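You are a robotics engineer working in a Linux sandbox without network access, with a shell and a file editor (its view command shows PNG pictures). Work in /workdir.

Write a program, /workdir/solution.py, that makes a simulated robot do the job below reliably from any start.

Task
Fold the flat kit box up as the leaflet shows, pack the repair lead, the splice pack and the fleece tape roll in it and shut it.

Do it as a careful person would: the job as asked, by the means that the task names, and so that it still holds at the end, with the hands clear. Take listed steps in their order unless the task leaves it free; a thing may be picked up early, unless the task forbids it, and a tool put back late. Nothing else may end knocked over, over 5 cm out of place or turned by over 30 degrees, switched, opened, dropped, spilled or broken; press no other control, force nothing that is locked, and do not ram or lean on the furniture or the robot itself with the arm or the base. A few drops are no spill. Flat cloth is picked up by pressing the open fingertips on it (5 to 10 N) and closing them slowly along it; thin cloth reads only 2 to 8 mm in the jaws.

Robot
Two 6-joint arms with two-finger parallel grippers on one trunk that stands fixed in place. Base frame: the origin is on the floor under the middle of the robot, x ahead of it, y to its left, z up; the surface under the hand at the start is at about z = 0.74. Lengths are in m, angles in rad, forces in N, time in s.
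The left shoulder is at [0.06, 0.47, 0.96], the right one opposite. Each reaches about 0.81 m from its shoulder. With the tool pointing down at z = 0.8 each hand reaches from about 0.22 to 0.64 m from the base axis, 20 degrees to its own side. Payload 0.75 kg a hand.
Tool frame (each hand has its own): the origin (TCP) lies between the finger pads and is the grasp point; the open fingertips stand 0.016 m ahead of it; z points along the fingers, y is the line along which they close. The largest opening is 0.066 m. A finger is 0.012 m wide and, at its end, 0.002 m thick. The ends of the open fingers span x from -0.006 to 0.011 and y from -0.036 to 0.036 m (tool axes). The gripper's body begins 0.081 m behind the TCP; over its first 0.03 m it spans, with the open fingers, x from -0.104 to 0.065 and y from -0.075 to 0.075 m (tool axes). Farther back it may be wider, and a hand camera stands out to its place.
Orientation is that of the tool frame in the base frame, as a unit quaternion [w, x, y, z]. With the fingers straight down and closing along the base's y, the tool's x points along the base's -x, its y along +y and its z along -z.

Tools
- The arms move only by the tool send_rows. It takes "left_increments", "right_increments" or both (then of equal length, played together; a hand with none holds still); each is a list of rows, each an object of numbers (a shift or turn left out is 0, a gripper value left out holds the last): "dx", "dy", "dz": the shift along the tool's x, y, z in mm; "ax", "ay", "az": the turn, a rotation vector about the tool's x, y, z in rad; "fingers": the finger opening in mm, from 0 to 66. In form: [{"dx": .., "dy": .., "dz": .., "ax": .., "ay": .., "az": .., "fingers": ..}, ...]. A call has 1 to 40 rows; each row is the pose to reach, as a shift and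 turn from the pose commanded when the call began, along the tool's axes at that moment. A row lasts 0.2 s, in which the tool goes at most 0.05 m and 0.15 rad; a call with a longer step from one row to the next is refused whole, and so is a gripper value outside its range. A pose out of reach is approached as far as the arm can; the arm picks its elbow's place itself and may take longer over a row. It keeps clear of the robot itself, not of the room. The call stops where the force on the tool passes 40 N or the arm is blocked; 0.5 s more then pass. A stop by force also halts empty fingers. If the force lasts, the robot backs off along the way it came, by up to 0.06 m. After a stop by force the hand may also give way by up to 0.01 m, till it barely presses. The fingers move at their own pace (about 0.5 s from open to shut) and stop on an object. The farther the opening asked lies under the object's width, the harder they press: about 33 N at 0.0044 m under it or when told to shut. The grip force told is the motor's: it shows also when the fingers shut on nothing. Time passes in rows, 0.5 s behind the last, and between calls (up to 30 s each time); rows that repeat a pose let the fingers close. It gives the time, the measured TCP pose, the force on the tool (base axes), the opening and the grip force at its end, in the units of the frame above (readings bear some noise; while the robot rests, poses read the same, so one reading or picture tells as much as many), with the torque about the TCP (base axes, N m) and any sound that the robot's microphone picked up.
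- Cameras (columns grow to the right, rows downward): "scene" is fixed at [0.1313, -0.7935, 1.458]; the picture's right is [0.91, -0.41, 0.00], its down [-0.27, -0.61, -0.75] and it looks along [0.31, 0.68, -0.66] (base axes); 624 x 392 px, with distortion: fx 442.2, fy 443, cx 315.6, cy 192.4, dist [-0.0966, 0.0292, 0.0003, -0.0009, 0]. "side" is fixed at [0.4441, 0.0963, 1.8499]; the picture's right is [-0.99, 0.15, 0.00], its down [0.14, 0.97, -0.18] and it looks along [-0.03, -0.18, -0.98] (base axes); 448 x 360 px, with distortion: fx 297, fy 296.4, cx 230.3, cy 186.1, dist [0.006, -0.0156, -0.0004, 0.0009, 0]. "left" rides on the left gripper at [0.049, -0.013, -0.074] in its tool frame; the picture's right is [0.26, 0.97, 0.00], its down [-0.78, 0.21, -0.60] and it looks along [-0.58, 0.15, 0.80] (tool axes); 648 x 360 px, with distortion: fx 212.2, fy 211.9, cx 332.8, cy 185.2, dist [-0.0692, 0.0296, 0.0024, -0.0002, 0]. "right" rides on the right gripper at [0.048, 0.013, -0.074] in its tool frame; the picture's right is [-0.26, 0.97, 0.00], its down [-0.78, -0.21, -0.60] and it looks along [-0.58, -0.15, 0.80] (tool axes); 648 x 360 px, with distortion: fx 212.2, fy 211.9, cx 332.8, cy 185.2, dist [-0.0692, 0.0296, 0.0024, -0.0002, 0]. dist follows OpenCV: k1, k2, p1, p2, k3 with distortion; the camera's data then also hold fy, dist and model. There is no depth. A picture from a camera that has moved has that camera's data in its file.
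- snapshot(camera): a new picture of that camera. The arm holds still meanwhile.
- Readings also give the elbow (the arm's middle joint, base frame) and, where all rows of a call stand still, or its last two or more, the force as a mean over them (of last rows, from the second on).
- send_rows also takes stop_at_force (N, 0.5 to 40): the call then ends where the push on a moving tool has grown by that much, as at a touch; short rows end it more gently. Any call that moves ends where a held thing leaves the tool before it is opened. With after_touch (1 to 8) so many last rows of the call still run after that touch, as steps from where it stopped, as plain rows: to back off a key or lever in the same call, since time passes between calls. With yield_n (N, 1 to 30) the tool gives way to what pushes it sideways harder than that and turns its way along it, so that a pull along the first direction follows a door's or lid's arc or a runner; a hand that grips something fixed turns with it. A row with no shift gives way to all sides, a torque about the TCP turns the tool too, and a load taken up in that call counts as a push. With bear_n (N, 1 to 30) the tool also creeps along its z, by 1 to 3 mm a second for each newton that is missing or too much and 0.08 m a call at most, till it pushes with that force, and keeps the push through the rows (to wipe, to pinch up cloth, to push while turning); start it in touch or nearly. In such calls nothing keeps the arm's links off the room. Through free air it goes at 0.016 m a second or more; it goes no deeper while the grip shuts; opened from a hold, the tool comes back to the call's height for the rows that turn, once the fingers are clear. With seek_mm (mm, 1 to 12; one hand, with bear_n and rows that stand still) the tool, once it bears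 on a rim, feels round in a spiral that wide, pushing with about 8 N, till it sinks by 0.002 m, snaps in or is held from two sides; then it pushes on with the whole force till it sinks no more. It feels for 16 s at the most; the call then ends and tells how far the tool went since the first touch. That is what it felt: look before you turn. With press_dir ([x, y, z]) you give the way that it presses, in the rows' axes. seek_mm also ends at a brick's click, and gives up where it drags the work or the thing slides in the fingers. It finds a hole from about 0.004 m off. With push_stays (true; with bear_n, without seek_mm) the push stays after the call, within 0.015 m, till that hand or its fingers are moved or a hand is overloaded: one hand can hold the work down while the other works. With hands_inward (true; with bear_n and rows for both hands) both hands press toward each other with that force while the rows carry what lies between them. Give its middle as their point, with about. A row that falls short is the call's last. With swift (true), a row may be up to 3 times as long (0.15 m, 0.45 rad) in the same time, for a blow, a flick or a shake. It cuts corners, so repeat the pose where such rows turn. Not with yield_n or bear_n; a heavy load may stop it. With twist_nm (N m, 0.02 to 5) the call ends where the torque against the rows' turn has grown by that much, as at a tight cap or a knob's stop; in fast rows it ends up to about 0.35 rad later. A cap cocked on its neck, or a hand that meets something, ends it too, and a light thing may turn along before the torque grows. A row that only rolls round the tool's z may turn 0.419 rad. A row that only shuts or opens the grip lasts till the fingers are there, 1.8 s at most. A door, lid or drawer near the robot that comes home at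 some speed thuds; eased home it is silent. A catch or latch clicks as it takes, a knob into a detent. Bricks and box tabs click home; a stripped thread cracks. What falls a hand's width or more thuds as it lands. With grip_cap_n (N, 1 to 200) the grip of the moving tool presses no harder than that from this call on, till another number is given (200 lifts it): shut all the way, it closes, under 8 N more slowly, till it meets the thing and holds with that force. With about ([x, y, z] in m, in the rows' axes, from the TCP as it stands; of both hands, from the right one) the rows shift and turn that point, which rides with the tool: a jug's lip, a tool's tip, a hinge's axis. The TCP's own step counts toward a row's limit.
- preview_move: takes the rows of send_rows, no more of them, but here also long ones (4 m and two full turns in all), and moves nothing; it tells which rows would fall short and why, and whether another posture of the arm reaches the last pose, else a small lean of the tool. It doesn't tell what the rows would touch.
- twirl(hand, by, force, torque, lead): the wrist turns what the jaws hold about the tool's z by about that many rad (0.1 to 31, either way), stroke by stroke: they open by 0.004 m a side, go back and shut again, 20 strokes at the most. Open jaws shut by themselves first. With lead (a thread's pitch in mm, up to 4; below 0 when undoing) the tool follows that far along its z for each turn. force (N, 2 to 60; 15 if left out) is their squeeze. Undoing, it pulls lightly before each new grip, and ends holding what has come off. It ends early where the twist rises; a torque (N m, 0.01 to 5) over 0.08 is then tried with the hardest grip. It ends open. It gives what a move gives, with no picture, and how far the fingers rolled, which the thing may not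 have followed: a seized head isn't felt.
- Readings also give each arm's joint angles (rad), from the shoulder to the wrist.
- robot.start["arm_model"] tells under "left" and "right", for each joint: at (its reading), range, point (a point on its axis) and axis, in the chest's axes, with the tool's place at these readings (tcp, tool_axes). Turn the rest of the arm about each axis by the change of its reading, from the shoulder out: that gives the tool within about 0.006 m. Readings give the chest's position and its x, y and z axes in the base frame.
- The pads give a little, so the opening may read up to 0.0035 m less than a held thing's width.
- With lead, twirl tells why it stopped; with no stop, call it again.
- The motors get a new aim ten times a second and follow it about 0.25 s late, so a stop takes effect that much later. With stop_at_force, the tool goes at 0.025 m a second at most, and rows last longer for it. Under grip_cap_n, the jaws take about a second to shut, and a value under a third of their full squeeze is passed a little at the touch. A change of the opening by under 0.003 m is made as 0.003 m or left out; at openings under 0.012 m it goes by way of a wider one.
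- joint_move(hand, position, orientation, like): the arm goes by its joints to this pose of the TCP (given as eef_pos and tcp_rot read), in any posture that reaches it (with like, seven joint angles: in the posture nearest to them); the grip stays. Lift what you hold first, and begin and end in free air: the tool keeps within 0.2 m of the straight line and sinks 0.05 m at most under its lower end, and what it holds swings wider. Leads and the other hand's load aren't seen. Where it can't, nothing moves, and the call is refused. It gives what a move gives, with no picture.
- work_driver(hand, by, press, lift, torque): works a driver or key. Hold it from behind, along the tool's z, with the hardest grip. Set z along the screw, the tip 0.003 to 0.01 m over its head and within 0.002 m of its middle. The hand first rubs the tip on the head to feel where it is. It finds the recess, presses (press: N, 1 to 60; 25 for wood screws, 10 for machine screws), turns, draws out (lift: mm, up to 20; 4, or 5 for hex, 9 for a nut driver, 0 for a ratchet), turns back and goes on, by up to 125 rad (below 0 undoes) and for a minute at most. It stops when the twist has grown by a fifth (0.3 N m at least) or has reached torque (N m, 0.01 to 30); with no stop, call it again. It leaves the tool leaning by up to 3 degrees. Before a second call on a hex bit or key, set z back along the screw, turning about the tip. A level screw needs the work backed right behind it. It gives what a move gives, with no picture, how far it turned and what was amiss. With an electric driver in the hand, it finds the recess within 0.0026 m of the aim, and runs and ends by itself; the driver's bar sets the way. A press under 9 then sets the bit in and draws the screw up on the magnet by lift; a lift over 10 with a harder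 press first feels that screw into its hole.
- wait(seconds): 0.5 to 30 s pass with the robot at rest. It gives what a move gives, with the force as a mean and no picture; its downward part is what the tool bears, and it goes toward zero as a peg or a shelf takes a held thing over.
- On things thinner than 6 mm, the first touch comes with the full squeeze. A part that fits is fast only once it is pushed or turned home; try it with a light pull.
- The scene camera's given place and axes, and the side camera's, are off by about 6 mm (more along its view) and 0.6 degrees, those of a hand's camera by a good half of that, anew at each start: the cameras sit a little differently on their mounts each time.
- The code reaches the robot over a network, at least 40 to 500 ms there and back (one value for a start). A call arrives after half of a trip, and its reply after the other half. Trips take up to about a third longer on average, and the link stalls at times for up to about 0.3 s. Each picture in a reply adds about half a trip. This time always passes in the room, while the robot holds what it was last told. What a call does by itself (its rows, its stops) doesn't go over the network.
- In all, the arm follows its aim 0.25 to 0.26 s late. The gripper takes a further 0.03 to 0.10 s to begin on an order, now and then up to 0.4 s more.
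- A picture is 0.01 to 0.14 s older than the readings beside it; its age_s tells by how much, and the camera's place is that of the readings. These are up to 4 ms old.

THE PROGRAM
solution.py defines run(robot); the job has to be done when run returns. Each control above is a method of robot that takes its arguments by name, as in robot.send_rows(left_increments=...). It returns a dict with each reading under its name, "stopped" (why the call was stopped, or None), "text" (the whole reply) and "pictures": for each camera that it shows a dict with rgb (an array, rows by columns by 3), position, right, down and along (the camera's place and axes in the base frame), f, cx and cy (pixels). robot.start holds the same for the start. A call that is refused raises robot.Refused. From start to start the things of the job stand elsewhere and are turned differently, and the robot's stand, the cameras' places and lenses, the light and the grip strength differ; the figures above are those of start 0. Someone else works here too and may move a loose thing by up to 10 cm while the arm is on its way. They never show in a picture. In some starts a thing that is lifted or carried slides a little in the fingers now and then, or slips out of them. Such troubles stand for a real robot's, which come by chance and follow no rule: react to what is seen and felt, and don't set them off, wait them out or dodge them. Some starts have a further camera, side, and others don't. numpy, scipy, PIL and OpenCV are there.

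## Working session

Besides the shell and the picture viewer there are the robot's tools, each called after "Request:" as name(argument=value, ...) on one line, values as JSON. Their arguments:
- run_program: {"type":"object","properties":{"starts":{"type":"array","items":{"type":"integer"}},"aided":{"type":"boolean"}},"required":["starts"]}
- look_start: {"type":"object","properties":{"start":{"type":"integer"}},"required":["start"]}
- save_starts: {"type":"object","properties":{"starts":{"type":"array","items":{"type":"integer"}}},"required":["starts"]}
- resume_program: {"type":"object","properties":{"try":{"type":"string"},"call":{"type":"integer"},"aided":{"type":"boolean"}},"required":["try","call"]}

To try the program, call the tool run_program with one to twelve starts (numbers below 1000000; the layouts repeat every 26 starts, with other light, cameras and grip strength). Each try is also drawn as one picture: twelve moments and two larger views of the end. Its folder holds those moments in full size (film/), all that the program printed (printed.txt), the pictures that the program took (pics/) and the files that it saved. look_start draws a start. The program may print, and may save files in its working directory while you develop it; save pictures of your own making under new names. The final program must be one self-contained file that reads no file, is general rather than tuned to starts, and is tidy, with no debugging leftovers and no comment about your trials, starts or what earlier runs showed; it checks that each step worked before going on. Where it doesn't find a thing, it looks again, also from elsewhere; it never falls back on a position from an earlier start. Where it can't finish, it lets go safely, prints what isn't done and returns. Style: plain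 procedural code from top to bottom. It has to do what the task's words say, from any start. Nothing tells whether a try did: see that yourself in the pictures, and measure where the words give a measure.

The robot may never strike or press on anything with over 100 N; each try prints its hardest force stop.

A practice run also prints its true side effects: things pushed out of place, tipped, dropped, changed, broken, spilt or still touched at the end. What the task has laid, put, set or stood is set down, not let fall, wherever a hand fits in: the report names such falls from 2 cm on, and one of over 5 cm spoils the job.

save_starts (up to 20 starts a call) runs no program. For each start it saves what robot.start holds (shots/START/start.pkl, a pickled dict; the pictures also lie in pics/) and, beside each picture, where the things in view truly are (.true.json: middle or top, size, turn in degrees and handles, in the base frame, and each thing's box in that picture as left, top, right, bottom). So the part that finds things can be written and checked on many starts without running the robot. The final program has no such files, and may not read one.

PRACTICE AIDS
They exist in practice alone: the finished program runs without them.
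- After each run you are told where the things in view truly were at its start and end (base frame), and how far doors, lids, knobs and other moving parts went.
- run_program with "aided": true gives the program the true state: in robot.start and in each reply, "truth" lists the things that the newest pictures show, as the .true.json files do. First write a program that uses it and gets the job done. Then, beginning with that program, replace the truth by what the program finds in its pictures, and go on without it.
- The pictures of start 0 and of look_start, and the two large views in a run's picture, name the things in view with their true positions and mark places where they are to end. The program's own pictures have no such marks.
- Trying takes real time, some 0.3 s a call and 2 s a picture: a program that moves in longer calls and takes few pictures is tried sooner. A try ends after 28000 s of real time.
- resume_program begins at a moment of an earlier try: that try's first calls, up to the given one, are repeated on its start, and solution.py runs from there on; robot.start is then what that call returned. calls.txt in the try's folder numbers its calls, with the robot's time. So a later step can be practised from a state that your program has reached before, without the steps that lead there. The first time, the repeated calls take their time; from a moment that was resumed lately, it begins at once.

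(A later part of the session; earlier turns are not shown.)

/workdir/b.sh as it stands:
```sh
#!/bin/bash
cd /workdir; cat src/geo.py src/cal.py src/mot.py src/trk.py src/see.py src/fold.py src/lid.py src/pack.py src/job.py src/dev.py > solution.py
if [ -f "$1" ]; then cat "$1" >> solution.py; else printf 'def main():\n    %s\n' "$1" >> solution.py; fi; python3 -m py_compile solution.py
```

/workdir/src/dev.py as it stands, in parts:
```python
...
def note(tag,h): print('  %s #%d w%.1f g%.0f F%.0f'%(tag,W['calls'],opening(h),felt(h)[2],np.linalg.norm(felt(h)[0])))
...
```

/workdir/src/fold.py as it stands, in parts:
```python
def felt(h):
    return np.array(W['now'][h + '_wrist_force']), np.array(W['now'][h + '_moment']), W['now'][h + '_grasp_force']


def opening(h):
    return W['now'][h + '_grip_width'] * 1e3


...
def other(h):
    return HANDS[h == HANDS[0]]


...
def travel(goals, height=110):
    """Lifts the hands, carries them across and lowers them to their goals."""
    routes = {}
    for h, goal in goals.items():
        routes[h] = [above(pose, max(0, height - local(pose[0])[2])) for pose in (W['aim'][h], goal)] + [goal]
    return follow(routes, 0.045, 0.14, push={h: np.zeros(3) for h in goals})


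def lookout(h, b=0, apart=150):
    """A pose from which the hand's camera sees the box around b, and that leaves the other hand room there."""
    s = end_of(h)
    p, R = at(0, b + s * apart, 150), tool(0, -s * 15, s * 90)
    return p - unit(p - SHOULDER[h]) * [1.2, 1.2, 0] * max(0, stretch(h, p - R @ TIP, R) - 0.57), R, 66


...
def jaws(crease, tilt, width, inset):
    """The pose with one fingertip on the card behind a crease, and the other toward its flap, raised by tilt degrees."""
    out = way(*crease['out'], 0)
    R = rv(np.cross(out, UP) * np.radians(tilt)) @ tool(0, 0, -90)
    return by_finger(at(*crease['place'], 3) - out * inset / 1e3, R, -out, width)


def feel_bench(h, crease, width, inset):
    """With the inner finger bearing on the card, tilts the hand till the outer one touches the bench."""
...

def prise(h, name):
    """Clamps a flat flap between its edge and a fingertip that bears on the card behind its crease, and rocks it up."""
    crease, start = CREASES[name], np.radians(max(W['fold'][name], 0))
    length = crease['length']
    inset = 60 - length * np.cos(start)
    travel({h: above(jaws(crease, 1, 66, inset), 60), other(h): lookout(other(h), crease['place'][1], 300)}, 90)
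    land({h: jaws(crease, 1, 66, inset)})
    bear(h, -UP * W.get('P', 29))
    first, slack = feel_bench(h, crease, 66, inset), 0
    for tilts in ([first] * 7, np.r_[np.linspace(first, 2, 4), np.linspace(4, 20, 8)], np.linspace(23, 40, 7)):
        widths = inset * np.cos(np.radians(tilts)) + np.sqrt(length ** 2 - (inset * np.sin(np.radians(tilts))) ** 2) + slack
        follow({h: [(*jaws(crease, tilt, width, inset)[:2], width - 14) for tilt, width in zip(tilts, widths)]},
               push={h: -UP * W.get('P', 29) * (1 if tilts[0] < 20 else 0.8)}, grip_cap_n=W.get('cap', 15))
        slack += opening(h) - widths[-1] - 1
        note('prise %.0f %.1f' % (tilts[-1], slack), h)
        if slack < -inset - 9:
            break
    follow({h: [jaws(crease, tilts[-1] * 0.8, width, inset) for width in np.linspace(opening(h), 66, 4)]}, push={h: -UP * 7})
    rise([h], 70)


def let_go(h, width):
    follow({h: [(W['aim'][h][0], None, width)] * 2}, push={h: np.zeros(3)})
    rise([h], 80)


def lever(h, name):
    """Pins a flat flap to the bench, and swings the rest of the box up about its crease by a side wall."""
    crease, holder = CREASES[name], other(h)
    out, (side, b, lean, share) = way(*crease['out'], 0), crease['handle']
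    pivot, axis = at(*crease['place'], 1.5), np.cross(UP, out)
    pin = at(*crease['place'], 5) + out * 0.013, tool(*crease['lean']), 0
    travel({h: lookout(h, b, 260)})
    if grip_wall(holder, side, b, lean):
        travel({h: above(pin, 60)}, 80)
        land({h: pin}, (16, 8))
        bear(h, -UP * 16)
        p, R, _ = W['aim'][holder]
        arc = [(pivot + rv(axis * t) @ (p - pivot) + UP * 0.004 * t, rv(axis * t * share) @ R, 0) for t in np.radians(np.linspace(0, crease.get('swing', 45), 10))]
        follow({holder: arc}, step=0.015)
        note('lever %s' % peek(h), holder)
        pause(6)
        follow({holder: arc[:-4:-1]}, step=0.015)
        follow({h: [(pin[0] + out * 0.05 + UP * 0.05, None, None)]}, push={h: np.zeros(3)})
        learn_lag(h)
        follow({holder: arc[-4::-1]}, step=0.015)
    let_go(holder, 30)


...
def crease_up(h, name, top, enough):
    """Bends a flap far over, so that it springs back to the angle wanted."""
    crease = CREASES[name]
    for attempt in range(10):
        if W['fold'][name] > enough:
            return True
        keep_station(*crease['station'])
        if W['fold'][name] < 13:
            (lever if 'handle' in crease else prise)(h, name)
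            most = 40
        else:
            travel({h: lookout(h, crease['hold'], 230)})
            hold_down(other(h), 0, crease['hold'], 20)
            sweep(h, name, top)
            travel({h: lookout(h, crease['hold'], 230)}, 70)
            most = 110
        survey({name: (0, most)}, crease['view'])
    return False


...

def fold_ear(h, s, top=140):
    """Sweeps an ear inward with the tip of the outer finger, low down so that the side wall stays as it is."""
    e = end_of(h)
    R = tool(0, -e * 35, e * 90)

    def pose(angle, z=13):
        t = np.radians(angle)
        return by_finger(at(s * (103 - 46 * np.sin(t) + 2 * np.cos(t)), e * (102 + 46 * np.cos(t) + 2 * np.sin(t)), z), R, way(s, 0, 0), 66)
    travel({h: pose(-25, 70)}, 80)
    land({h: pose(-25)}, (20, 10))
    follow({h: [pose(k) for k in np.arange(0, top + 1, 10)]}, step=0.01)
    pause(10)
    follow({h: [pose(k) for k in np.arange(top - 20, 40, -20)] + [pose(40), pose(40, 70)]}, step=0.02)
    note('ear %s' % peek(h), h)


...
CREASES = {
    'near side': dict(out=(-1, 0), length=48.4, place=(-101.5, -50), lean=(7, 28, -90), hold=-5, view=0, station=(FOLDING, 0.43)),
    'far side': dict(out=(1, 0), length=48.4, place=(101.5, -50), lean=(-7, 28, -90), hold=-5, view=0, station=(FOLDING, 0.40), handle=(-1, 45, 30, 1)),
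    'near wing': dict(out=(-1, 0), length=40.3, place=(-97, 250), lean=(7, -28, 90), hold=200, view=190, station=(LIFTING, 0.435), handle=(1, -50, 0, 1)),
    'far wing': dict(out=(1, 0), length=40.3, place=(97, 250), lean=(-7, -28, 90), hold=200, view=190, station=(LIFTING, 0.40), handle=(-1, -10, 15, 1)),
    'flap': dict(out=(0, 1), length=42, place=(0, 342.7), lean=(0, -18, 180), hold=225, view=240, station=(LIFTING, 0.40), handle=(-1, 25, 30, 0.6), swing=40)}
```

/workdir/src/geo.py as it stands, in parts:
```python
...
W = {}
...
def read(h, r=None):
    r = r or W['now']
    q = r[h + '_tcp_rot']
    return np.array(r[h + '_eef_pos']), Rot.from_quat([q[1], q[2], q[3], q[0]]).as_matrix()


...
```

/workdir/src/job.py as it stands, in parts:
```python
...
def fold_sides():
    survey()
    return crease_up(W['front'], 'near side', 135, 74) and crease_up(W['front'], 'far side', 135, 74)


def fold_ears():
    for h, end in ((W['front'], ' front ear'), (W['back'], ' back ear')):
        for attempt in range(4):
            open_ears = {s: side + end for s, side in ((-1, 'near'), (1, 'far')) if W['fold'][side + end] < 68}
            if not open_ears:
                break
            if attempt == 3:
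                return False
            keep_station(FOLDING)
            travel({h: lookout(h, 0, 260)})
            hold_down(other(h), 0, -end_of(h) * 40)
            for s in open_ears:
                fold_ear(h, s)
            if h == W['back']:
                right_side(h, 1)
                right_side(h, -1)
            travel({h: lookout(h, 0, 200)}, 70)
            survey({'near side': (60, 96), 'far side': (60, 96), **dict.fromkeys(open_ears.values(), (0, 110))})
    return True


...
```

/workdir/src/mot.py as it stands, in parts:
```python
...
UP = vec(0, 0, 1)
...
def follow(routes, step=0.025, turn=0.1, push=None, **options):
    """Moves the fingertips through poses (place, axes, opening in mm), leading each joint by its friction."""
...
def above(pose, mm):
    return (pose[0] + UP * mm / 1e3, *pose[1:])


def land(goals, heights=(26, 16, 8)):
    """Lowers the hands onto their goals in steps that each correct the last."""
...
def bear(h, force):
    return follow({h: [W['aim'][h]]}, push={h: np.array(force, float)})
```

```bash
cd /workdir && cat src/pack.py src/see.py
```

```text
def downward(heading, lean=0, toward=(1, 0, 0)):
    """Tool axes that point down with the camera at this heading, leaning by degrees toward a direction."""
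    return rv(np.cross(toward, UP) * np.radians(lean)) @ aim(-UP, rz(heading)[:, 0])


def approach(pose):
    """For a place on the bench: the hand on its side, the point, the way from that shoulder to it and how far it is."""
    h, p = HANDS[int(pose[1] < 0)], vec(pose[0], pose[1], TABLE)
    span = (p - SHOULDER[h]) * [1, 1, 0]
    return h, p, unit(span), np.linalg.norm(span)


def homeward(out):
    return np.arctan2(-out[1], -out[0])


def leaning(h, p, heading, least=0):
    """Tool axes that lean away from the shoulder no more than the fingertips need to reach p."""
    for lean in range(least, 61, 2):
        R = downward(heading, lean, unit((p - SHOULDER[h]) * [1, 1, 0]))
        if stretch(h, p - R @ TIP, R) < 0.583:
            break
    return R


def go(h, goal, height=110):
    """Carries one hand across; over the lid, where that stands in the way."""
    start = W['aim'][h]
    outside = [local(pose[0])[1] > 200 for pose in (start, goal)]
    if W['fold']['back'] < 15 or outside[0] == outside[1]:
        return travel({h: goal}, height)
    outer, inner = (start, goal) if outside[0] else (goal, start)
    route = [above(outer, max(0, 150 - local(outer[0])[2])), (at(0, 400, 235), tool(0, 0, 180), None),
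             (at(0, 200, 235), inner[1], None), above(inner, max(0, 80 - local(inner[0])[2]))]
    return follow({h: (route if outside[0] else route[::-1]) + [goal]}, 0.04, 0.14, push={h: np.zeros(3)})


def step_aside(h):
    go(h, (vec(0.42, -0.42 * SIGN[h], TABLE + 0.24), downward(-SIGN[h] * np.pi / 2), 66))
    learn_lag(h)


def view_bench(turn=0):
    """Pictures of both ends of the bench from several places."""
    for h in HANDS:
        step_aside(h)
    pics = [snap('scene')]
    for y in (0.56, 0.42, 0.28):
        follow({h: [(vec(0.44 + 0.08 * turn, -SIGN[h] * y, TABLE + 0.28), downward(-SIGN[h] * (np.pi / 2 + 0.5 * turn)), 66)]
                for h in HANDS}, 0.045, 0.14)
        pics += [snap(h) for h in HANDS]
    for h in HANDS:
        step_aside(h)
    return pics


def search(names):
    for turn in (0, 1, -1):
        pics = view_bench(turn)
        if 'bench' not in W:
            W['bench'] = bare_bench(pics[1:])
        names = [name for name in names if not spot(name, pics)]
        if not names:
            break
    return not names


def inspect(name):
    """Looks at a thing from close by, and searches the bench where it is no longer there."""
    for attempt in range(3):
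        if name in W['things']:
            h, p, out, distance = approach(W['things'][name])
            go(h, (p - out * max(0.015, distance - 0.55) + UP * 0.12, downward(homeward(out)), 66))
            learn_lag(h)
            if spot(name, [snap(h)], p[:2], (130, 130)):
                return True
            del W['things'][name]
        search([name])
    return False


def footprint(name, pose, margin=0):
    """Points that cover a thing, and so many mm around it."""
    half = np.array(THINGS[name][:2]) / 2 + margin
    points = np.array([(u, v, 0) for u in np.linspace(-half[0], half[0], 9) for v in np.linspace(-half[1], half[1], 5)])
    if name == 'fleece tape roll':
        points *= half[0] / np.maximum(np.linalg.norm(points, axis=1), half[0])[:, None]
    return placed(pose, points / 1e3)


def clearance(name, pose):
    """How many mm a thing at this pose lies from the other things."""
    own = footprint(name, pose)[:, None]
    return min([np.linalg.norm(own - footprint(n, p), axis=2).min() * 1e3 for n, p in W['things'].items() if n != name] + [100])


def off_blank(name, pose):
    """How many mm a thing at this pose lies from where the blank is, will be slid and will be worked on."""
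    work = np.array([(a, b, 0) for a in (-180, 200) for b in (-250, 400)]) / 1e3
    corners = np.r_[placed(W['box'], np.c_[OUTLINE, 0 * OUTLINE[:, 0]]), placed(station(FOLDING), work)]
    hull = cv2.convexHull((corners[:, :2] * 1e3).astype(np.float32))
    return -max(cv2.pointPolygonTest(hull, tuple(p), True) for p in footprint(name, pose)[:, :2] * 1e3)


def free_spot(name, dragged):
    """The nearest pose on the bare bench that is in reach and out of the way; for a thing that is dragged, with a free path."""
    start, options = W['things'][name], []
    known = [footprint(n, p, 25) for n, p in W['things'].items()]
    for x in np.arange(0.36, 0.59, 0.02):
        for y in np.arange(0.38, 0.67, 0.02) * np.sign(start[1]):
            for yaw in (start[2],) if dragged else (0, np.pi / 2):
                pose = vec(x, y, yaw)
                around = footprint(name, pose, 20)
                bare = W['bench'][tuple(np.round((around[:, :2] - BENCH_CORNER) / 0.005).astype(int).T)]
                bare |= np.linalg.norm(around[:, None] - np.vstack(known), axis=2).min(1) < 0.015
                lack = max(0, 55 - clearance(name, pose)) + max(0, 30 - off_blank(name, pose)) + 5 * (~bare).sum()
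                if dragged:
                    lack += max(0, 25 - min(clearance(name, p) for p in np.linspace(start, pose, 9)[1:]))
                options.append((lack * 0.02 + np.linalg.norm(pose[:2] - start[:2]) + 10 * (approach(pose)[3] > 0.545), pose))
    return min(options, key=lambda option: option[0])[1]


def drag(name):
    """Draws a thing that is too far off to be gripped nearer, with both fingertips on its top."""
    h, p, out, _ = approach(W['things'][name])
    goal, top = free_spot(name, True), p + UP * (THINGS[name][2] + 4) / 1e3
    R, width = leaning(h, top, homeward(out), 20), 46 if name == 'fleece tape roll' else 24
    go(h, (top + UP * 0.05 - out * 0.03, R, width))
    land({h: (top, R, width)}, (20, 8))
    bear(h, -UP * 8)
    move(h, vec(goal[0], goal[1], top[2]), step=0.012)
    note('drag', h)
    rise([h], 110)
    W['things'][name] = goal


def holding(h, name):
    return abs(opening(h) - THINGS[name][1]) < 6


def in_box(name, margin=0):
    a, b, _ = local(footprint(name, W['things'][name])).T
    return np.abs(a).max() < 98 - margin and -93 + margin < b.min() and b.max() < 101 - margin


def grip_pose(name):
    h, p, out, _ = approach(W['things'][name])
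    boxed, yaw = in_box(name, -20), W['things'][name][2]
    if name == 'fleece tape roll':
        yaw = W['box'][2] + np.pi / 2 if boxed else homeward(out)
    wanted = np.arctan2(*way(0, end_of(h), 0)[1::-1]) if boxed else np.pi - SIGN[h] * 0.6
    p = p + UP * (0.005 + CARD * boxed)
    return p, leaning(h, p, wanted + (yaw - wanted + np.pi / 2) % np.pi - np.pi / 2), 66


def pick(name):
    """Takes a thing up by its sides; gives the hand that holds it, or None."""
    for attempt in range(7):
        if not inspect(name):
            return None
        h, _, _, distance = approach(W['things'][name])
        if distance > 0.6 and not in_box(name, -20):
            drag(name)
            continue
        first = grip_pose(name)
        follow({h: [above(first, 75), above(first, 50)]}, 0.04, 0.14)
        correct(h)
        if not spot(name, [snap(h)], first[0][:2], (15, 15), 0.55):
            continue
        grip = grip_pose(name)
        land({h: grip}, (36, 25))
        if miss_by(h)[2] < 0.007:
            follow({h: [(*grip[:2], 0)] * 5}, grip_cap_n=20)
            W['grip height'] = local(tip(h)[0])[2] - 3 * in_box(name, -20)
        note('grip ' + name, h)
        W['load'] = name
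        lifted = holding(h, name) and move(h, grip[0] + UP * 0.025, step=0.01) and holding(h, name)
        if lifted:
            return h
        W['load'] = None
        rise([h], 60)
    return None


def put(h, name, pose, floor=0):
    """Carries what the hand holds to a pose and sets it down there, or else where it was; True where it got there."""
    places = [(pose, floor)] * 3 + [(vec(*W['things'][name][:2], np.arctan2(*W['aim'][h][1][1::-1, 0])), 3 * in_box(name, -20))] * 2
    for attempt, (place, height) in enumerate(places):
        p = vec(place[0], place[1], TABLE + (height + np.clip(W['grip height'], 3, 9) - 1) / 1e3)
        goal = (p, leaning(h, p, place[2]), 0)
        if go(h, above(goal, 70), 80) or not holding(h, name):
            break
    carried = holding(h, name)
    if carried:
        correct(h)
        land({h: goal}, (45, 25, 10))
    W['things'][name], W['load'] = place if carried else vec(*tip(h)[0][:2], 0), None
    note('put ' + name, h)
    follow({h: [(W['aim'][h][0], None, THINGS[name][1] + 14)] * 3})
    rise([h], 75)
    return carried and attempt < 3


def clear_way(far_too):
    """Sets aside the things that lie in the way, and draws near those that are out of reach."""
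    for attempt in range(8):
        distances = {name: approach(pose)[3] for name, pose in W['things'].items()}
        names = [name for name, pose in W['things'].items()
                 if (off_blank(name, pose) < 15 and distances[name] <= 0.6) or (far_too and distances[name] > 0.575)]
        if not names:
            return True
        name = min(names, key=distances.get)
        h = pick(name) if distances[name] <= 0.6 else None
        if h:
            pose = free_spot(name, False)
            put(h, name, vec(pose[0], pose[1], np.pi + pose[2] * SIGN[h]))
        elif distances[name] > 0.6 and inspect(name):
            drag(name)
        inspect(name)
    return False


def slot(name, h):
    """The pose in the box that is meant for a thing: the lead along the near side, each of the others toward its own end."""
    a, b = (-42, 4) if name == 'repair lead' else (40, W['ends'][name] * (46 if name == 'fleece tape roll' else 39) + 3)
    return vec(*at(a, b, 0)[:2], np.arctan2(*way(0, end_of(h), 0)[1::-1]))


def pack(name):
    for attempt in range(5):
        for h in HANDS:
            if name not in W['things'] or h != approach(W['things'][name])[0]:
                step_aside(h)
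        h = pick(name)
        if not h:
            return False
        step_aside(other(h))
        look([other(h)])
        if put(h, name, slot(name, h), 3):
            go(h, (at(0, end_of(h) * 70, 130), tool(0, 0, end_of(h) * 90), 66))
            learn_lag(h)
            look([h])
            if spot(name, [snap(h)], W['things'][name][:2], (60, 60)) and in_box(name, 9):
                return True
    return False


# Each thing's length, width and height in mm.
THINGS = {'repair lead': (142, 38, 20), 'splice pack': (80, 46, 22), 'fleece tape roll': (55, 55, 19)}
# The left camera's view of the open fingers, in units of its focal length; the right camera's is the mirror image.
OWN_FINGERS = ([(-2, -0.4), (-0.65, -0.29), (-0.26, -0.32), (-0.28, -0.15), (-0.75, 0.7), (-0.75, 1.2), (-2, 1.2)],
               [(0.22, -0.1), (0.3, -0.17), (0.8, 0.15), (1.25, 0.27), (2, 1.2), (0.42, 1.2), (0.33, 0.45)])


def unhidden(pic):
    mask = np.ones(pic['value'].shape, np.float32)
    for corners in OWN_FINGERS if pic['name'] in HANDS else ():
        corners = np.array(corners) * [-SIGN[pic['name']], 1] * pic['f'] + [pic['cx'], pic['cy']]
        cv2.fillPoly(mask, [np.round(corners).astype(np.int32)], 0)
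    return mask


def ramp(x, low, high):
    return np.clip((x - low) / (high - low), 0, 1)


def shades(pic):
    """For each pixel, between -1 and 1, how far it is dark, white, orange, label blue, tan, and bare bench or card."""
    if 'shades' not in pic:
        warm, value, known = pic['warm'], pic['value'], unhidden(pic)
        bench = (np.abs(warm + 0.25) < 0.13) & (known > 0) & (value > 60)
        card = (np.abs(warm - 0.22) < 0.1) & (known > 0) & (value > 90)
        level = value / np.median(np.r_[value[bench], value[card] / 1.45, 130])
        dark = np.maximum(ramp(level, 0.45, 0.3), ramp(level, 0.85, 0.6) * ramp(np.abs(warm), 0.17, 0.1))
        white = ramp(level, 0.75, 1.05) * ramp(np.abs(warm), 0.16, 0.09)
        orange = ramp(warm, 0.32, 0.42)
        blue = ramp(pic['violet'] - np.median(np.r_[pic['violet'][bench], 0]), 0.02, 0.06) * ramp(warm, 0, -0.1)
        tan = ramp(warm, 0.03, 0.12) * ramp(level, 0.45, 0.7)
        ground = 1 - np.max([dark, white, orange, blue], 0)
        pic['shades'] = [(2 * shade - 1).astype(np.float32) for shade in (dark, white, orange, blue, tan, ground)], known
    return pic['shades']


def pattern(name, u, v):
    """The weight of each shade over a thing's top and around it, u mm along and v mm across it from its middle."""
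    def patch(middle, half, across, half_across):
        return (np.abs(u - middle) < half) & (np.abs(v - across) < half_across)
    if name == 'repair lead':
        parts = {0: (0.5, patch(-13, 54, 0, 17) & ~patch(-12, 8, 0, 20)), 1: (0.25, patch(-12, 5, 0, 17)),
                 2: (0.25, patch(60, 10, 0, 9)), 5: (1, patch(0, 84, 0, 32) & ~patch(0, 72, 0, 21))}
    elif name == 'splice pack':
        parts = {1: (0.85, patch(0, 39, -7, 15)), 3: (0.15, patch(0, 38, 15, 6)), 5: (1, patch(0, 56, 0, 39) & ~patch(0, 42, 0, 25))}
    else:
        r = np.hypot(u, v)
        parts = {0: (0.8, np.abs(r - 24.7) < 2.6), 4: (0.2, np.abs(r - 20) < 1.6), 5: (1, np.abs(r - 36) < 7)}
    return {k: (weight * area / area.sum()).astype(np.float32) for k, (weight, area) in parts.items()}


def match_thing(name, pic, middle, half, step, yaws):
    """The best score and pose (x, y, yaw) of a thing's top among the places within half (x, y; mm) of the middle."""
    margin = int((THINGS[name][0] / 2 + 18) / step)
    X, Y = np.meshgrid(*[m + np.arange(-int(d / step) - margin, int(d / step) + margin + 1) * step / 1e3 for m, d in zip(middle, half)])
    c, R = camera(pic)
    top = np.stack([X, Y, 0 * X + TABLE + THINGS[name][2] / 1e3], -1)
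    q = (top - c) @ R
    uv = project(pic, q)
    maps, known = shades(pic)
    known = in_view(pic, q, uv) * sample(known, uv)
    seen = [sample(shade, uv) * known for shade in maps]
    a, b, _ = np.moveaxis(local(top), -1, 0)
    seen[5] -= (seen[4] + known) * 0.8 * ((np.abs(a) > 150) | (np.abs(b - 90) > 300)).astype(np.float32)
    offsets = np.stack(np.meshgrid(*[np.arange(-margin, margin + 1) * step] * 2), -1)
    best = (-1, None)
    for yaw in yaws if name != 'fleece tape roll' else (0,):
        parts = pattern(name, *np.moveaxis(offsets @ rz(yaw)[:2, :2], -1, 0))
        *inside, around = [cv2.matchTemplate(seen[k], part, cv2.TM_CCORR) for k, part in parts.items()]
        score = (sum(inside) + around) / 4 + np.minimum(sum(inside), around) / 2
        i, j = np.unravel_index(score.argmax(), score.shape)
        if score[i, j] > best[0]:
            best = (score[i, j], vec(X[0, j + margin], Y[i + margin, 0], yaw))
    return best


def spot(name, pics, middle=(0.5, 0), half=(300, 680), least=0.45):
    """Finds a thing in the picture that shows it best, and notes its pose."""
    found = []
    for pic in pics:
        pose = match_thing(name, pic, middle, half, 3, np.radians(np.arange(0, 360, 8)))[1]
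        found.append(match_thing(name, pic, pose[:2], (6, 6), 1, pose[2] + np.radians(np.arange(-6, 7, 1.5))))
    score, pose = max(found, key=lambda match: match[0])
    note_spot(name, score, pose)
    if score > least:
        W['things'][name] = pose
    return score > least


BENCH_CORNER = vec(0.2, -0.85)


def bare_bench(pics):
    """A map, in cells of 5 mm, of where the pictures show the bench's own blue."""
    X, Y = np.meshgrid(np.arange(130) * 0.005 + BENCH_CORNER[0], np.arange(341) * 0.005 + BENCH_CORNER[1], indexing='ij')
    votes = 0
    for pic in pics:
        c, R = camera(pic)
        q = (np.stack([X, Y, 0 * X + TABLE], -1) - c) @ R
        uv = project(pic, q)
        maps, known = shades(pic)
        bench = (sample(pic['warm'], uv) < -0.12) & (sample(maps[5], uv) > 0)
        votes = votes + in_view(pic, q, uv) * sample(known, uv) * (2.0 * bench - 1) / (q ** 2).sum(-1)
    return votes > 0
```

```bash
cd /workdir && cat src/trk.py && cat sm.sh tr.sh
```

```text
def both(half):
    return half + [(-a, b) for a, b in half[::-1]]


# Each panel of the blank, in mm: the panel it hangs on, its crease's distance from the floor's middle,
# the way it lies from that crease, and its outline.
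PANELS = {
    'floor': (None, 0, (0, 0), both([(101.5, -101.5), (101.5, 101.5)])),
    'front': ('floor', 101.5, (0, -1), both([(102.5, -101.5), (102.5, -149.5)])),
    'top': ('front', 149.5, (0, -1), both([(99, -149.5), (99, -156.2)])),
    'inner': ('top', 156.2, (0, -1), both([(99, -156.2), (96.2, -201.7), (72.5, -201.7), (71, -204.7), (39.5, -204.7), (38, -201.7)])),
    'back': ('floor', 101.5, (0, 1), both([(102.5, 101.5), (102.5, 149.7)])),
    'lid': ('back', 149.7, (0, 1), both([(98.3, 149.7), (98.3, 342.7)])),
    'flap': ('lid', 342.7, (0, 1), both([(93, 342.7), (80.8, 384.7)]))}
for side, s in (('near', -1), ('far', 1)):
    PANELS[side + ' side'] = ('floor', 101.5, (s, 0), np.array([(101.5, -98.2), (149.9, -98.2), (149.9, 98.2), (101.5, 98.2)]) * [s, 1])
    PANELS[side + ' front ear'] = (side + ' side', 98.2, (0, -1), np.array(
        [(104.5, -98.2), (104.5, -157.2), (137.9, -157.2), (147.9, -138.1), (147.9, -98.2)]) * [s, 1])
    PANELS[side + ' back ear'] = (side + ' side', 98.2, (0, 1), np.array(
        [(104.5, 98.2), (104.5, 155.5), (137.9, 155.5), (147.9, 136.1), (147.9, 98.2)]) * [s, 1])
    PANELS[side + ' wing'] = ('lid', 97, (s, 0), np.array(
        [(97, 157.7), (98.5, 157.7), (111.2, 162.9), (122.7, 175.1), (137.3, 200.7), (137.3, 322.4), (97, 338.5)]) * [s, 1])
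NAMES = list(PANELS)
SLOT = np.array([(38, -96.8), (73, -96.8), (73, -92.8), (38, -92.8)])


def panel_samples():
    """Points along the panels' edges, their outward normals and their panels; and a map of the flat blank's panels."""
    points, normals, owners, chart = [], [], [], np.full((1300, 700), -1, np.int16)
    shapes = [(k, np.array(PANELS[name][3], float), 1) for k, name in enumerate(NAMES)]
    for k, corners, solid in shapes + [(0, SLOT * [s, 1], -1) for s in (1, -1)]:
        cv2.fillPoly(chart, [np.round(corners * 2 + [350, 450]).astype(np.int32)], k if solid > 0 else -1)
        turning = solid * np.sign(cv2.contourArea(corners.astype(np.float32), True))
        for a, b in zip(corners, np.roll(corners, -1, 0)):
            length = np.linalg.norm(b - a)
            t = (b - a) / length
            for s in np.linspace(3, length - 3, max(2, int(length / 6))) if length > 10 else ():
                points.append([*(a + t * s), 0])
                normals.append(vec(t[1], -t[0], 0) * turning)
                owners.append(k)
    return np.array(points), np.array(normals), np.array(owners), chart


EDGE_POINTS, EDGE_NORMALS, EDGE_OWNERS, CHART = panel_samples()


def frames(state):
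    """For each panel the turn and shift that take its flat mid-plane (mm) to its place in the room (m)."""
    turns, shifts = [rz(state[2]) * [W['far'], 1, 1] / 1e3], [vec(state[0], state[1], TABLE + CARD / 2)]
    for name, angle in zip(NAMES[1:], state[3:]):
        parent, distance, out = PANELS[name][:3]
        out, k = vec(*out, 0), NAMES.index(parent)
        R = (np.eye(3) + (np.cos(angle) - 1) * (np.outer(out, out) + np.outer(UP, UP))
             + np.sin(angle) * (np.outer(UP, out) - np.outer(out, UP)))
        shifts.append(shifts[k] + turns[k] @ (out - R @ out) * distance)
        turns.append(turns[k] @ R)
    return np.array(turns), np.array(shifts)


def box_state():
    return np.r_[W['box'], np.radians([W['fold'][name] for name in NAMES[1:]])]


def in_room(state, points, owners):
    turns, shifts = frames(state)
    return np.einsum('nij,nj->ni', turns[owners], points) + shifts[owners]


def first_hit(state, eye, targets):
    """Which panel a ray from the eye to each target meets first (-1: none), and at what share of the way."""
    turns, shifts = frames(state)
    start = np.einsum('kji,kj->ki', turns, eye - shifts) * 1e6
    ray = np.einsum('kji,nj->nki', turns, targets - eye) * 1e6
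    share = -start[:, 2] / np.where(np.abs(ray[..., 2]) < 1e-9, 1e-9, ray[..., 2])
    spot = np.clip((start[:, :2] + ray[..., :2] * share[..., None]) * 2 + [350.5, 450.5], 0, [699, 1299]).astype(int)
    share = np.where((CHART[spot[..., 1], spot[..., 0]] == np.arange(len(NAMES))) & (share > 0), share, np.inf)
    return np.where(np.isfinite(share.min(1)), share.argmin(1), -1), share.min(1)


def visible_edges(pic, state):
    """The edge points that the picture should show, their pixels and normals, and whether card lies behind them."""
    c, R = camera(pic)
    middle = in_room(state, EDGE_POINTS, EDGE_OWNERS)
    ahead = in_room(state, EDGE_POINTS + np.cross(UP, EDGE_NORMALS), EDGE_OWNERS) - middle
    across = np.cross(ahead, middle - c)
    across /= np.linalg.norm(across, axis=1)[:, None] + 1e-12
    flat = np.einsum('nji,nj->ni', frames(state)[0][EDGE_OWNERS], across) * 1e3
    facing = (flat * EDGE_NORMALS).sum(1)
    across, flat = across * np.sign(facing)[:, None], flat * np.sign(facing)[:, None]
    points = EDGE_POINTS + np.outer(np.sign(flat[:, 2]), UP) * 1.5
    rim = in_room(state, points, EDGE_OWNERS)
    q = (rim - c) @ R
    uv = project(pic, q)
    along = project(pic, (rim + ahead - c) @ R) - uv
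    n = along[:, ::-1] * [1, -1] / (np.linalg.norm(along, axis=1)[:, None] + 1e-9)
    n *= np.sign(((project(pic, (rim + across * 1e-3 - c) @ R) - uv) * n).sum(1))[:, None]
    behind, share = first_hit(state, c, middle + across * 0.0025)
    seen = in_view(pic, q, uv, 5) & (first_hit(state, c, middle)[1] > 0.985) & (share > 1.08)
    return points[seen], EDGE_OWNERS[seen], uv[seen], n[seen], behind[seen] >= 0


def own_arms(pic):
    """The dark pixels that may be the robot's hands, in front of the card."""
    dark = pic['value'] < 45
    if pic['name'] in HANDS:
        (c, M), fingers = mount(pic['name'], W['cal'][pic['name']]), np.zeros(dark.shape, np.uint8)
        for side in (1, -1):
            corners = [(0.0035 + x * (0.008 + 0.4 * d), side * (pic['opening'] / 2 - 0.002 + y * (0.007 + 0.5 * d)), 0.018 - d)
                       for d in (0, 0.04, 0.075) for x in (-1, 1) for y in (0, 1)]
            cv2.fillConvexPoly(fingers, cv2.convexHull(project(pic, (corners - c) @ M).astype(np.int32)), 1)
        dark &= fingers > 0
    return dark.astype(np.float32)


def edge_strength(pic, uv, n, on_card, reach):
    """How much the picture looks like the card's edge at each step along the normals."""
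    if 'arms' not in pic:
        pic['arms'] = own_arms(pic)
    s = np.arange(-reach - 4, reach + 4.01, 0.5)
    line = uv[:, None] + n[:, None] * s[None, :, None]
    warm, shade = sample(pic['tan'], line), np.log(sample(pic['red'], line) + 20)
    card = np.maximum(warm[:, :-16], warm[:, 4:-12]) > 0.07
    against_bench = (warm[:, 6:-10] - warm[:, 10:-6]) * (np.minimum(warm[:, 12:-4], warm[:, 16:]) < 0.04) * (sample(pic['arms'], line)[:, 16:] < 0.5)
    against_card = 0.5 * np.abs(shade[:, 6:-10] - shade[:, 10:-6]) * (warm[:, 16:] > 0.07)
    return np.where(on_card[:, None], against_card, against_bench) * card, s[8:-8]


def family(names):
    """The numbers of these panels and of all that hang on them."""
    members = []
    for k, name in enumerate(NAMES):
        if name in names or (k and NAMES.index(PANELS[name][0]) in members):
            members.append(k)
    return members


def fit_box(pics, loose=(), reaches=(14, 9, 5, 3), unknown=(), drift=1.0):
    """Fits the box's place and its creases' angles to the edges in the pictures; loose creases may have moved far."""
    state = mean = box_state()
    spread = np.r_[0.01 * drift, 0.01 * drift, 0.05 * drift, [0.3 if name in loose else 0.01 for name in NAMES[1:]]]
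    for reach in reaches:
        A, b, found, wanted = np.diag(spread ** -2.0), (mean - state) / spread ** 2, 0, 1
        for pic in pics:
            points, owners, uv, n, on_card = visible_edges(pic, state)
            if len(points) < 10:
                continue
            ok, shift = peak(*edge_strength(pic, uv, n, on_card, reach), 0.07)
            ok &= ~np.isin(owners, family(unknown))
            if ok.sum() < 10:
                continue
            c, R = camera(pic)
            target = (uv + n * shift[:, None])[ok]
            r, J = linearise(lambda y: ((project(pic, (in_room(y, points[ok], owners[ok]) - c) @ R) - target) * n[ok]).sum(1), state)
            w = np.where(on_card[ok], 0.3, 1) / (1 + (r / max(1, reach / 4)) ** 2) / max(2, reach / 2) ** 2
            A, b = A + J.T @ (J * w[:, None]), b - J.T @ (w * r)
            found, wanted = found + (np.abs(r) < 2).sum(), wanted + len(points)
        state = state + np.linalg.solve(A, b)
    W['box'], W['fold'] = state[:3], dict(zip(NAMES[1:], np.degrees(state[3:])))
    return found / wanted


def find_fold(pics, name, low, high):
    """Sets a crease to the angle at which its panel's edges agree best with the pictures."""
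    angles, scores = np.arange(low, high + 1, 2.0), []
    for W['fold'][name] in angles:
        scores.append(0)
        for pic in pics:
            points, owners, uv, n, on_card = visible_edges(pic, box_state())
            own = np.isin(owners, family([name]))
            if own.any():
                strength = edge_strength(pic, uv[own], n[own], on_card[own], 2)[0].max(1)
                scores[-1] += (np.minimum(strength, 0.2) - 0.03).sum()
    W['fold'][name] = angles[np.argmax(scores)]
    return max(scores)


def seek_box(pics):
    """Sets the box to the place nearby at which its panels cover the most card and the least bench in the pictures."""
    rows, cols = np.nonzero(CHART[::40, ::40] >= 0)
    points = in_room(box_state(), np.c_[cols * 20 - 175, rows * 20 - 225, 0 * rows], CHART[rows * 40, cols * 40]) - at(0, 0, 0)
    shifts = np.array([(x, y, 0) for x in range(-120, 121, 8) for y in range(-120, 121, 8)]) / 1e3
    cards = [((pic['warm'] > 0.1) * (pic['red'] > 60) - 2 * (pic['warm'] < -0.12) * (pic['value'] > 60)).astype(np.float32) for pic in pics]
    best = (-np.inf, None)
    for turn in np.radians(np.arange(-30, 31, 3)):
        score = 0
        for pic, card in zip(pics, cards):
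            c, R = camera(pic)
            q = (points @ rz(turn).T + at(0, 0, 0) + shifts[:, None] - c) @ R
            uv = project(pic, q)
            score = score + (sample(card, uv) * in_view(pic, q, uv)).sum(1)
        if score.max() > best[0]:
            best = (score.max(), W['box'] + [*shifts[score.argmax(), :2], turn])
    W['box'] = best[1]
#!/bin/bash
# one-glance summary of runs: sm.sh NNN
for d in runs/$1_*; do echo "### $d"; python3 - $d <<'P'
import sys,re
o=[]
for l in open(sys.argv[1]+'/trace.txt'):
    l=l.strip()
    if re.match(r'== \d',l): o.append('\n[%s %s]'%(l[3],l.split()[-2]))
    elif l.startswith('== F'): o.append('FAIL '+l[8:])
    elif l.startswith('fit'):
        m=re.findall(r'(\w+ -?\d+/\S+)',l); q=float(l.split()[2][1:])
        if m or q<0.5: o.append(' '.join(x.replace(' ','') if '?' not in x and '/-' not in x else x.replace(' ','').split('/')[0] for x in m)+(' q%.2f%s'%(q,l.split()[1]) if q<0.5 else '')+';')
    elif l.startswith('call'): o.append('!%s:%s'%(l.split()[1],'reach' if 'out of reach' in l else 'click' if 'click' in l else 'thud' if 'thud' in l else ' '.join(l.split()[2:])[-38:]))
    elif l.startswith(('NEAR','JOINT','STRETCH')): o.append(l[0]+l.split()[-1])
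    elif l.startswith(('drag','grip','put')): o.append(l.split()[0]+(':'+l.split()[1][0] if l[0]!='d' else ''))
print(' '.join(o).strip()); print(l)
P
done
#!/bin/bash
# compact trace: tr.sh runs/X [from-pattern] [width] [to-pattern]
sed -n "/${2:-.}/,/${4:-NOSUCH}/p" $1/trace.txt | cut -c1-${3:-130}
```

```bash
cd /workdir && python3 - <<'P'
import re
s=open('src/fold.py').read()
a=s.index("def prise(h, name):"); b=s.index("def let_go(h, width):")
s=s[:a]+'''def prise(h, name, force):
    """Clamps a flat flap between its edge and a fingertip that bears on the card behind its crease, and rocks it up."""
    crease, start = CREASES[name], np.radians(max(W['fold'][name], 0))
    length = crease['length']
    inset = 60 - length * np.cos(start)
    travel({h: above(jaws(crease, 1, 66, inset), 60), other(h): lookout(other(h), crease['place'][1], 300)}, 90)
    land({h: jaws(crease, 1, 66, inset)})
    bear(h, -UP * force)
    first, slack = feel_bench(h, crease, 66, inset), 0
    for tilts in ([first] * 7, np.r_[np.linspace(first, 2, 4), 4, 6, 8], np.linspace(10, 22, 6), np.linspace(25, 42, 7)):
        widths = inset * np.cos(np.radians(tilts)) + np.sqrt(length ** 2 - (inset * np.sin(np.radians(tilts))) ** 2) + slack
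        done = follow({h: [(*jaws(crease, tilt, width, inset)[:2], width - 14) for tilt, width in zip(tilts, widths)]},
                      push={h: -UP * force}, grip_cap_n=15)
        slack += opening(h) - widths[-1] - 1
        note('prise %.0f %.1f P%.0f' % (tilts[-1], slack, force), h)
        force -= 2.5 + max(0, np.linalg.norm(felt(h)[0]) - 31)
        if not done or slack < -inset - 9:
            break
    if done:
        follow({h: [jaws(crease, tilts[-1] * 0.8, width, inset) for width in np.linspace(opening(h), 66, 4)]}, push={h: -UP * 7})
    let_go(h, 66)


'''+s[b:]
s=s.replace('''            (lever if 'handle' in crease else prise)(h, name)
''','''            lever(h, name) if 'handle' in crease else prise(h, name, (26, 28, 24)[attempt % 3])
''')
s=s.replace("follow({h: [(pin[0] + out * 0.05 + UP * 0.05, None, None)]}, push={h: np.zeros(3)})","follow({h: [(pin[0] + out * 0.03 - pin[1][:, 2] * 0.06, None, None)]}, push={h: np.zeros(3)})")
s=s.replace("def fold_ear(h, s, top=140):","def fold_ear(h, s, top):")
s=s.replace("for k in np.arange(0, top + 1, 10)]","for k in np.linspace(0, top, 16)]")
open('src/fold.py','w').write(s)
j=open('src/job.py').read()
j=j.replace("'near side', 135, 74) and crease_up(W['front'], 'far side', 135, 74)","'near side', 146, 78) and crease_up(W['front'], 'far side', 146, 78)")
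j=j.replace("fold_ear(h, s)","fold_ear(h, s, 140 if h == W['front'] else 152)")
open('src/job.py','w').write(j)
P
./b.sh 'steps(0,6)'
```

```text
(no output)
```

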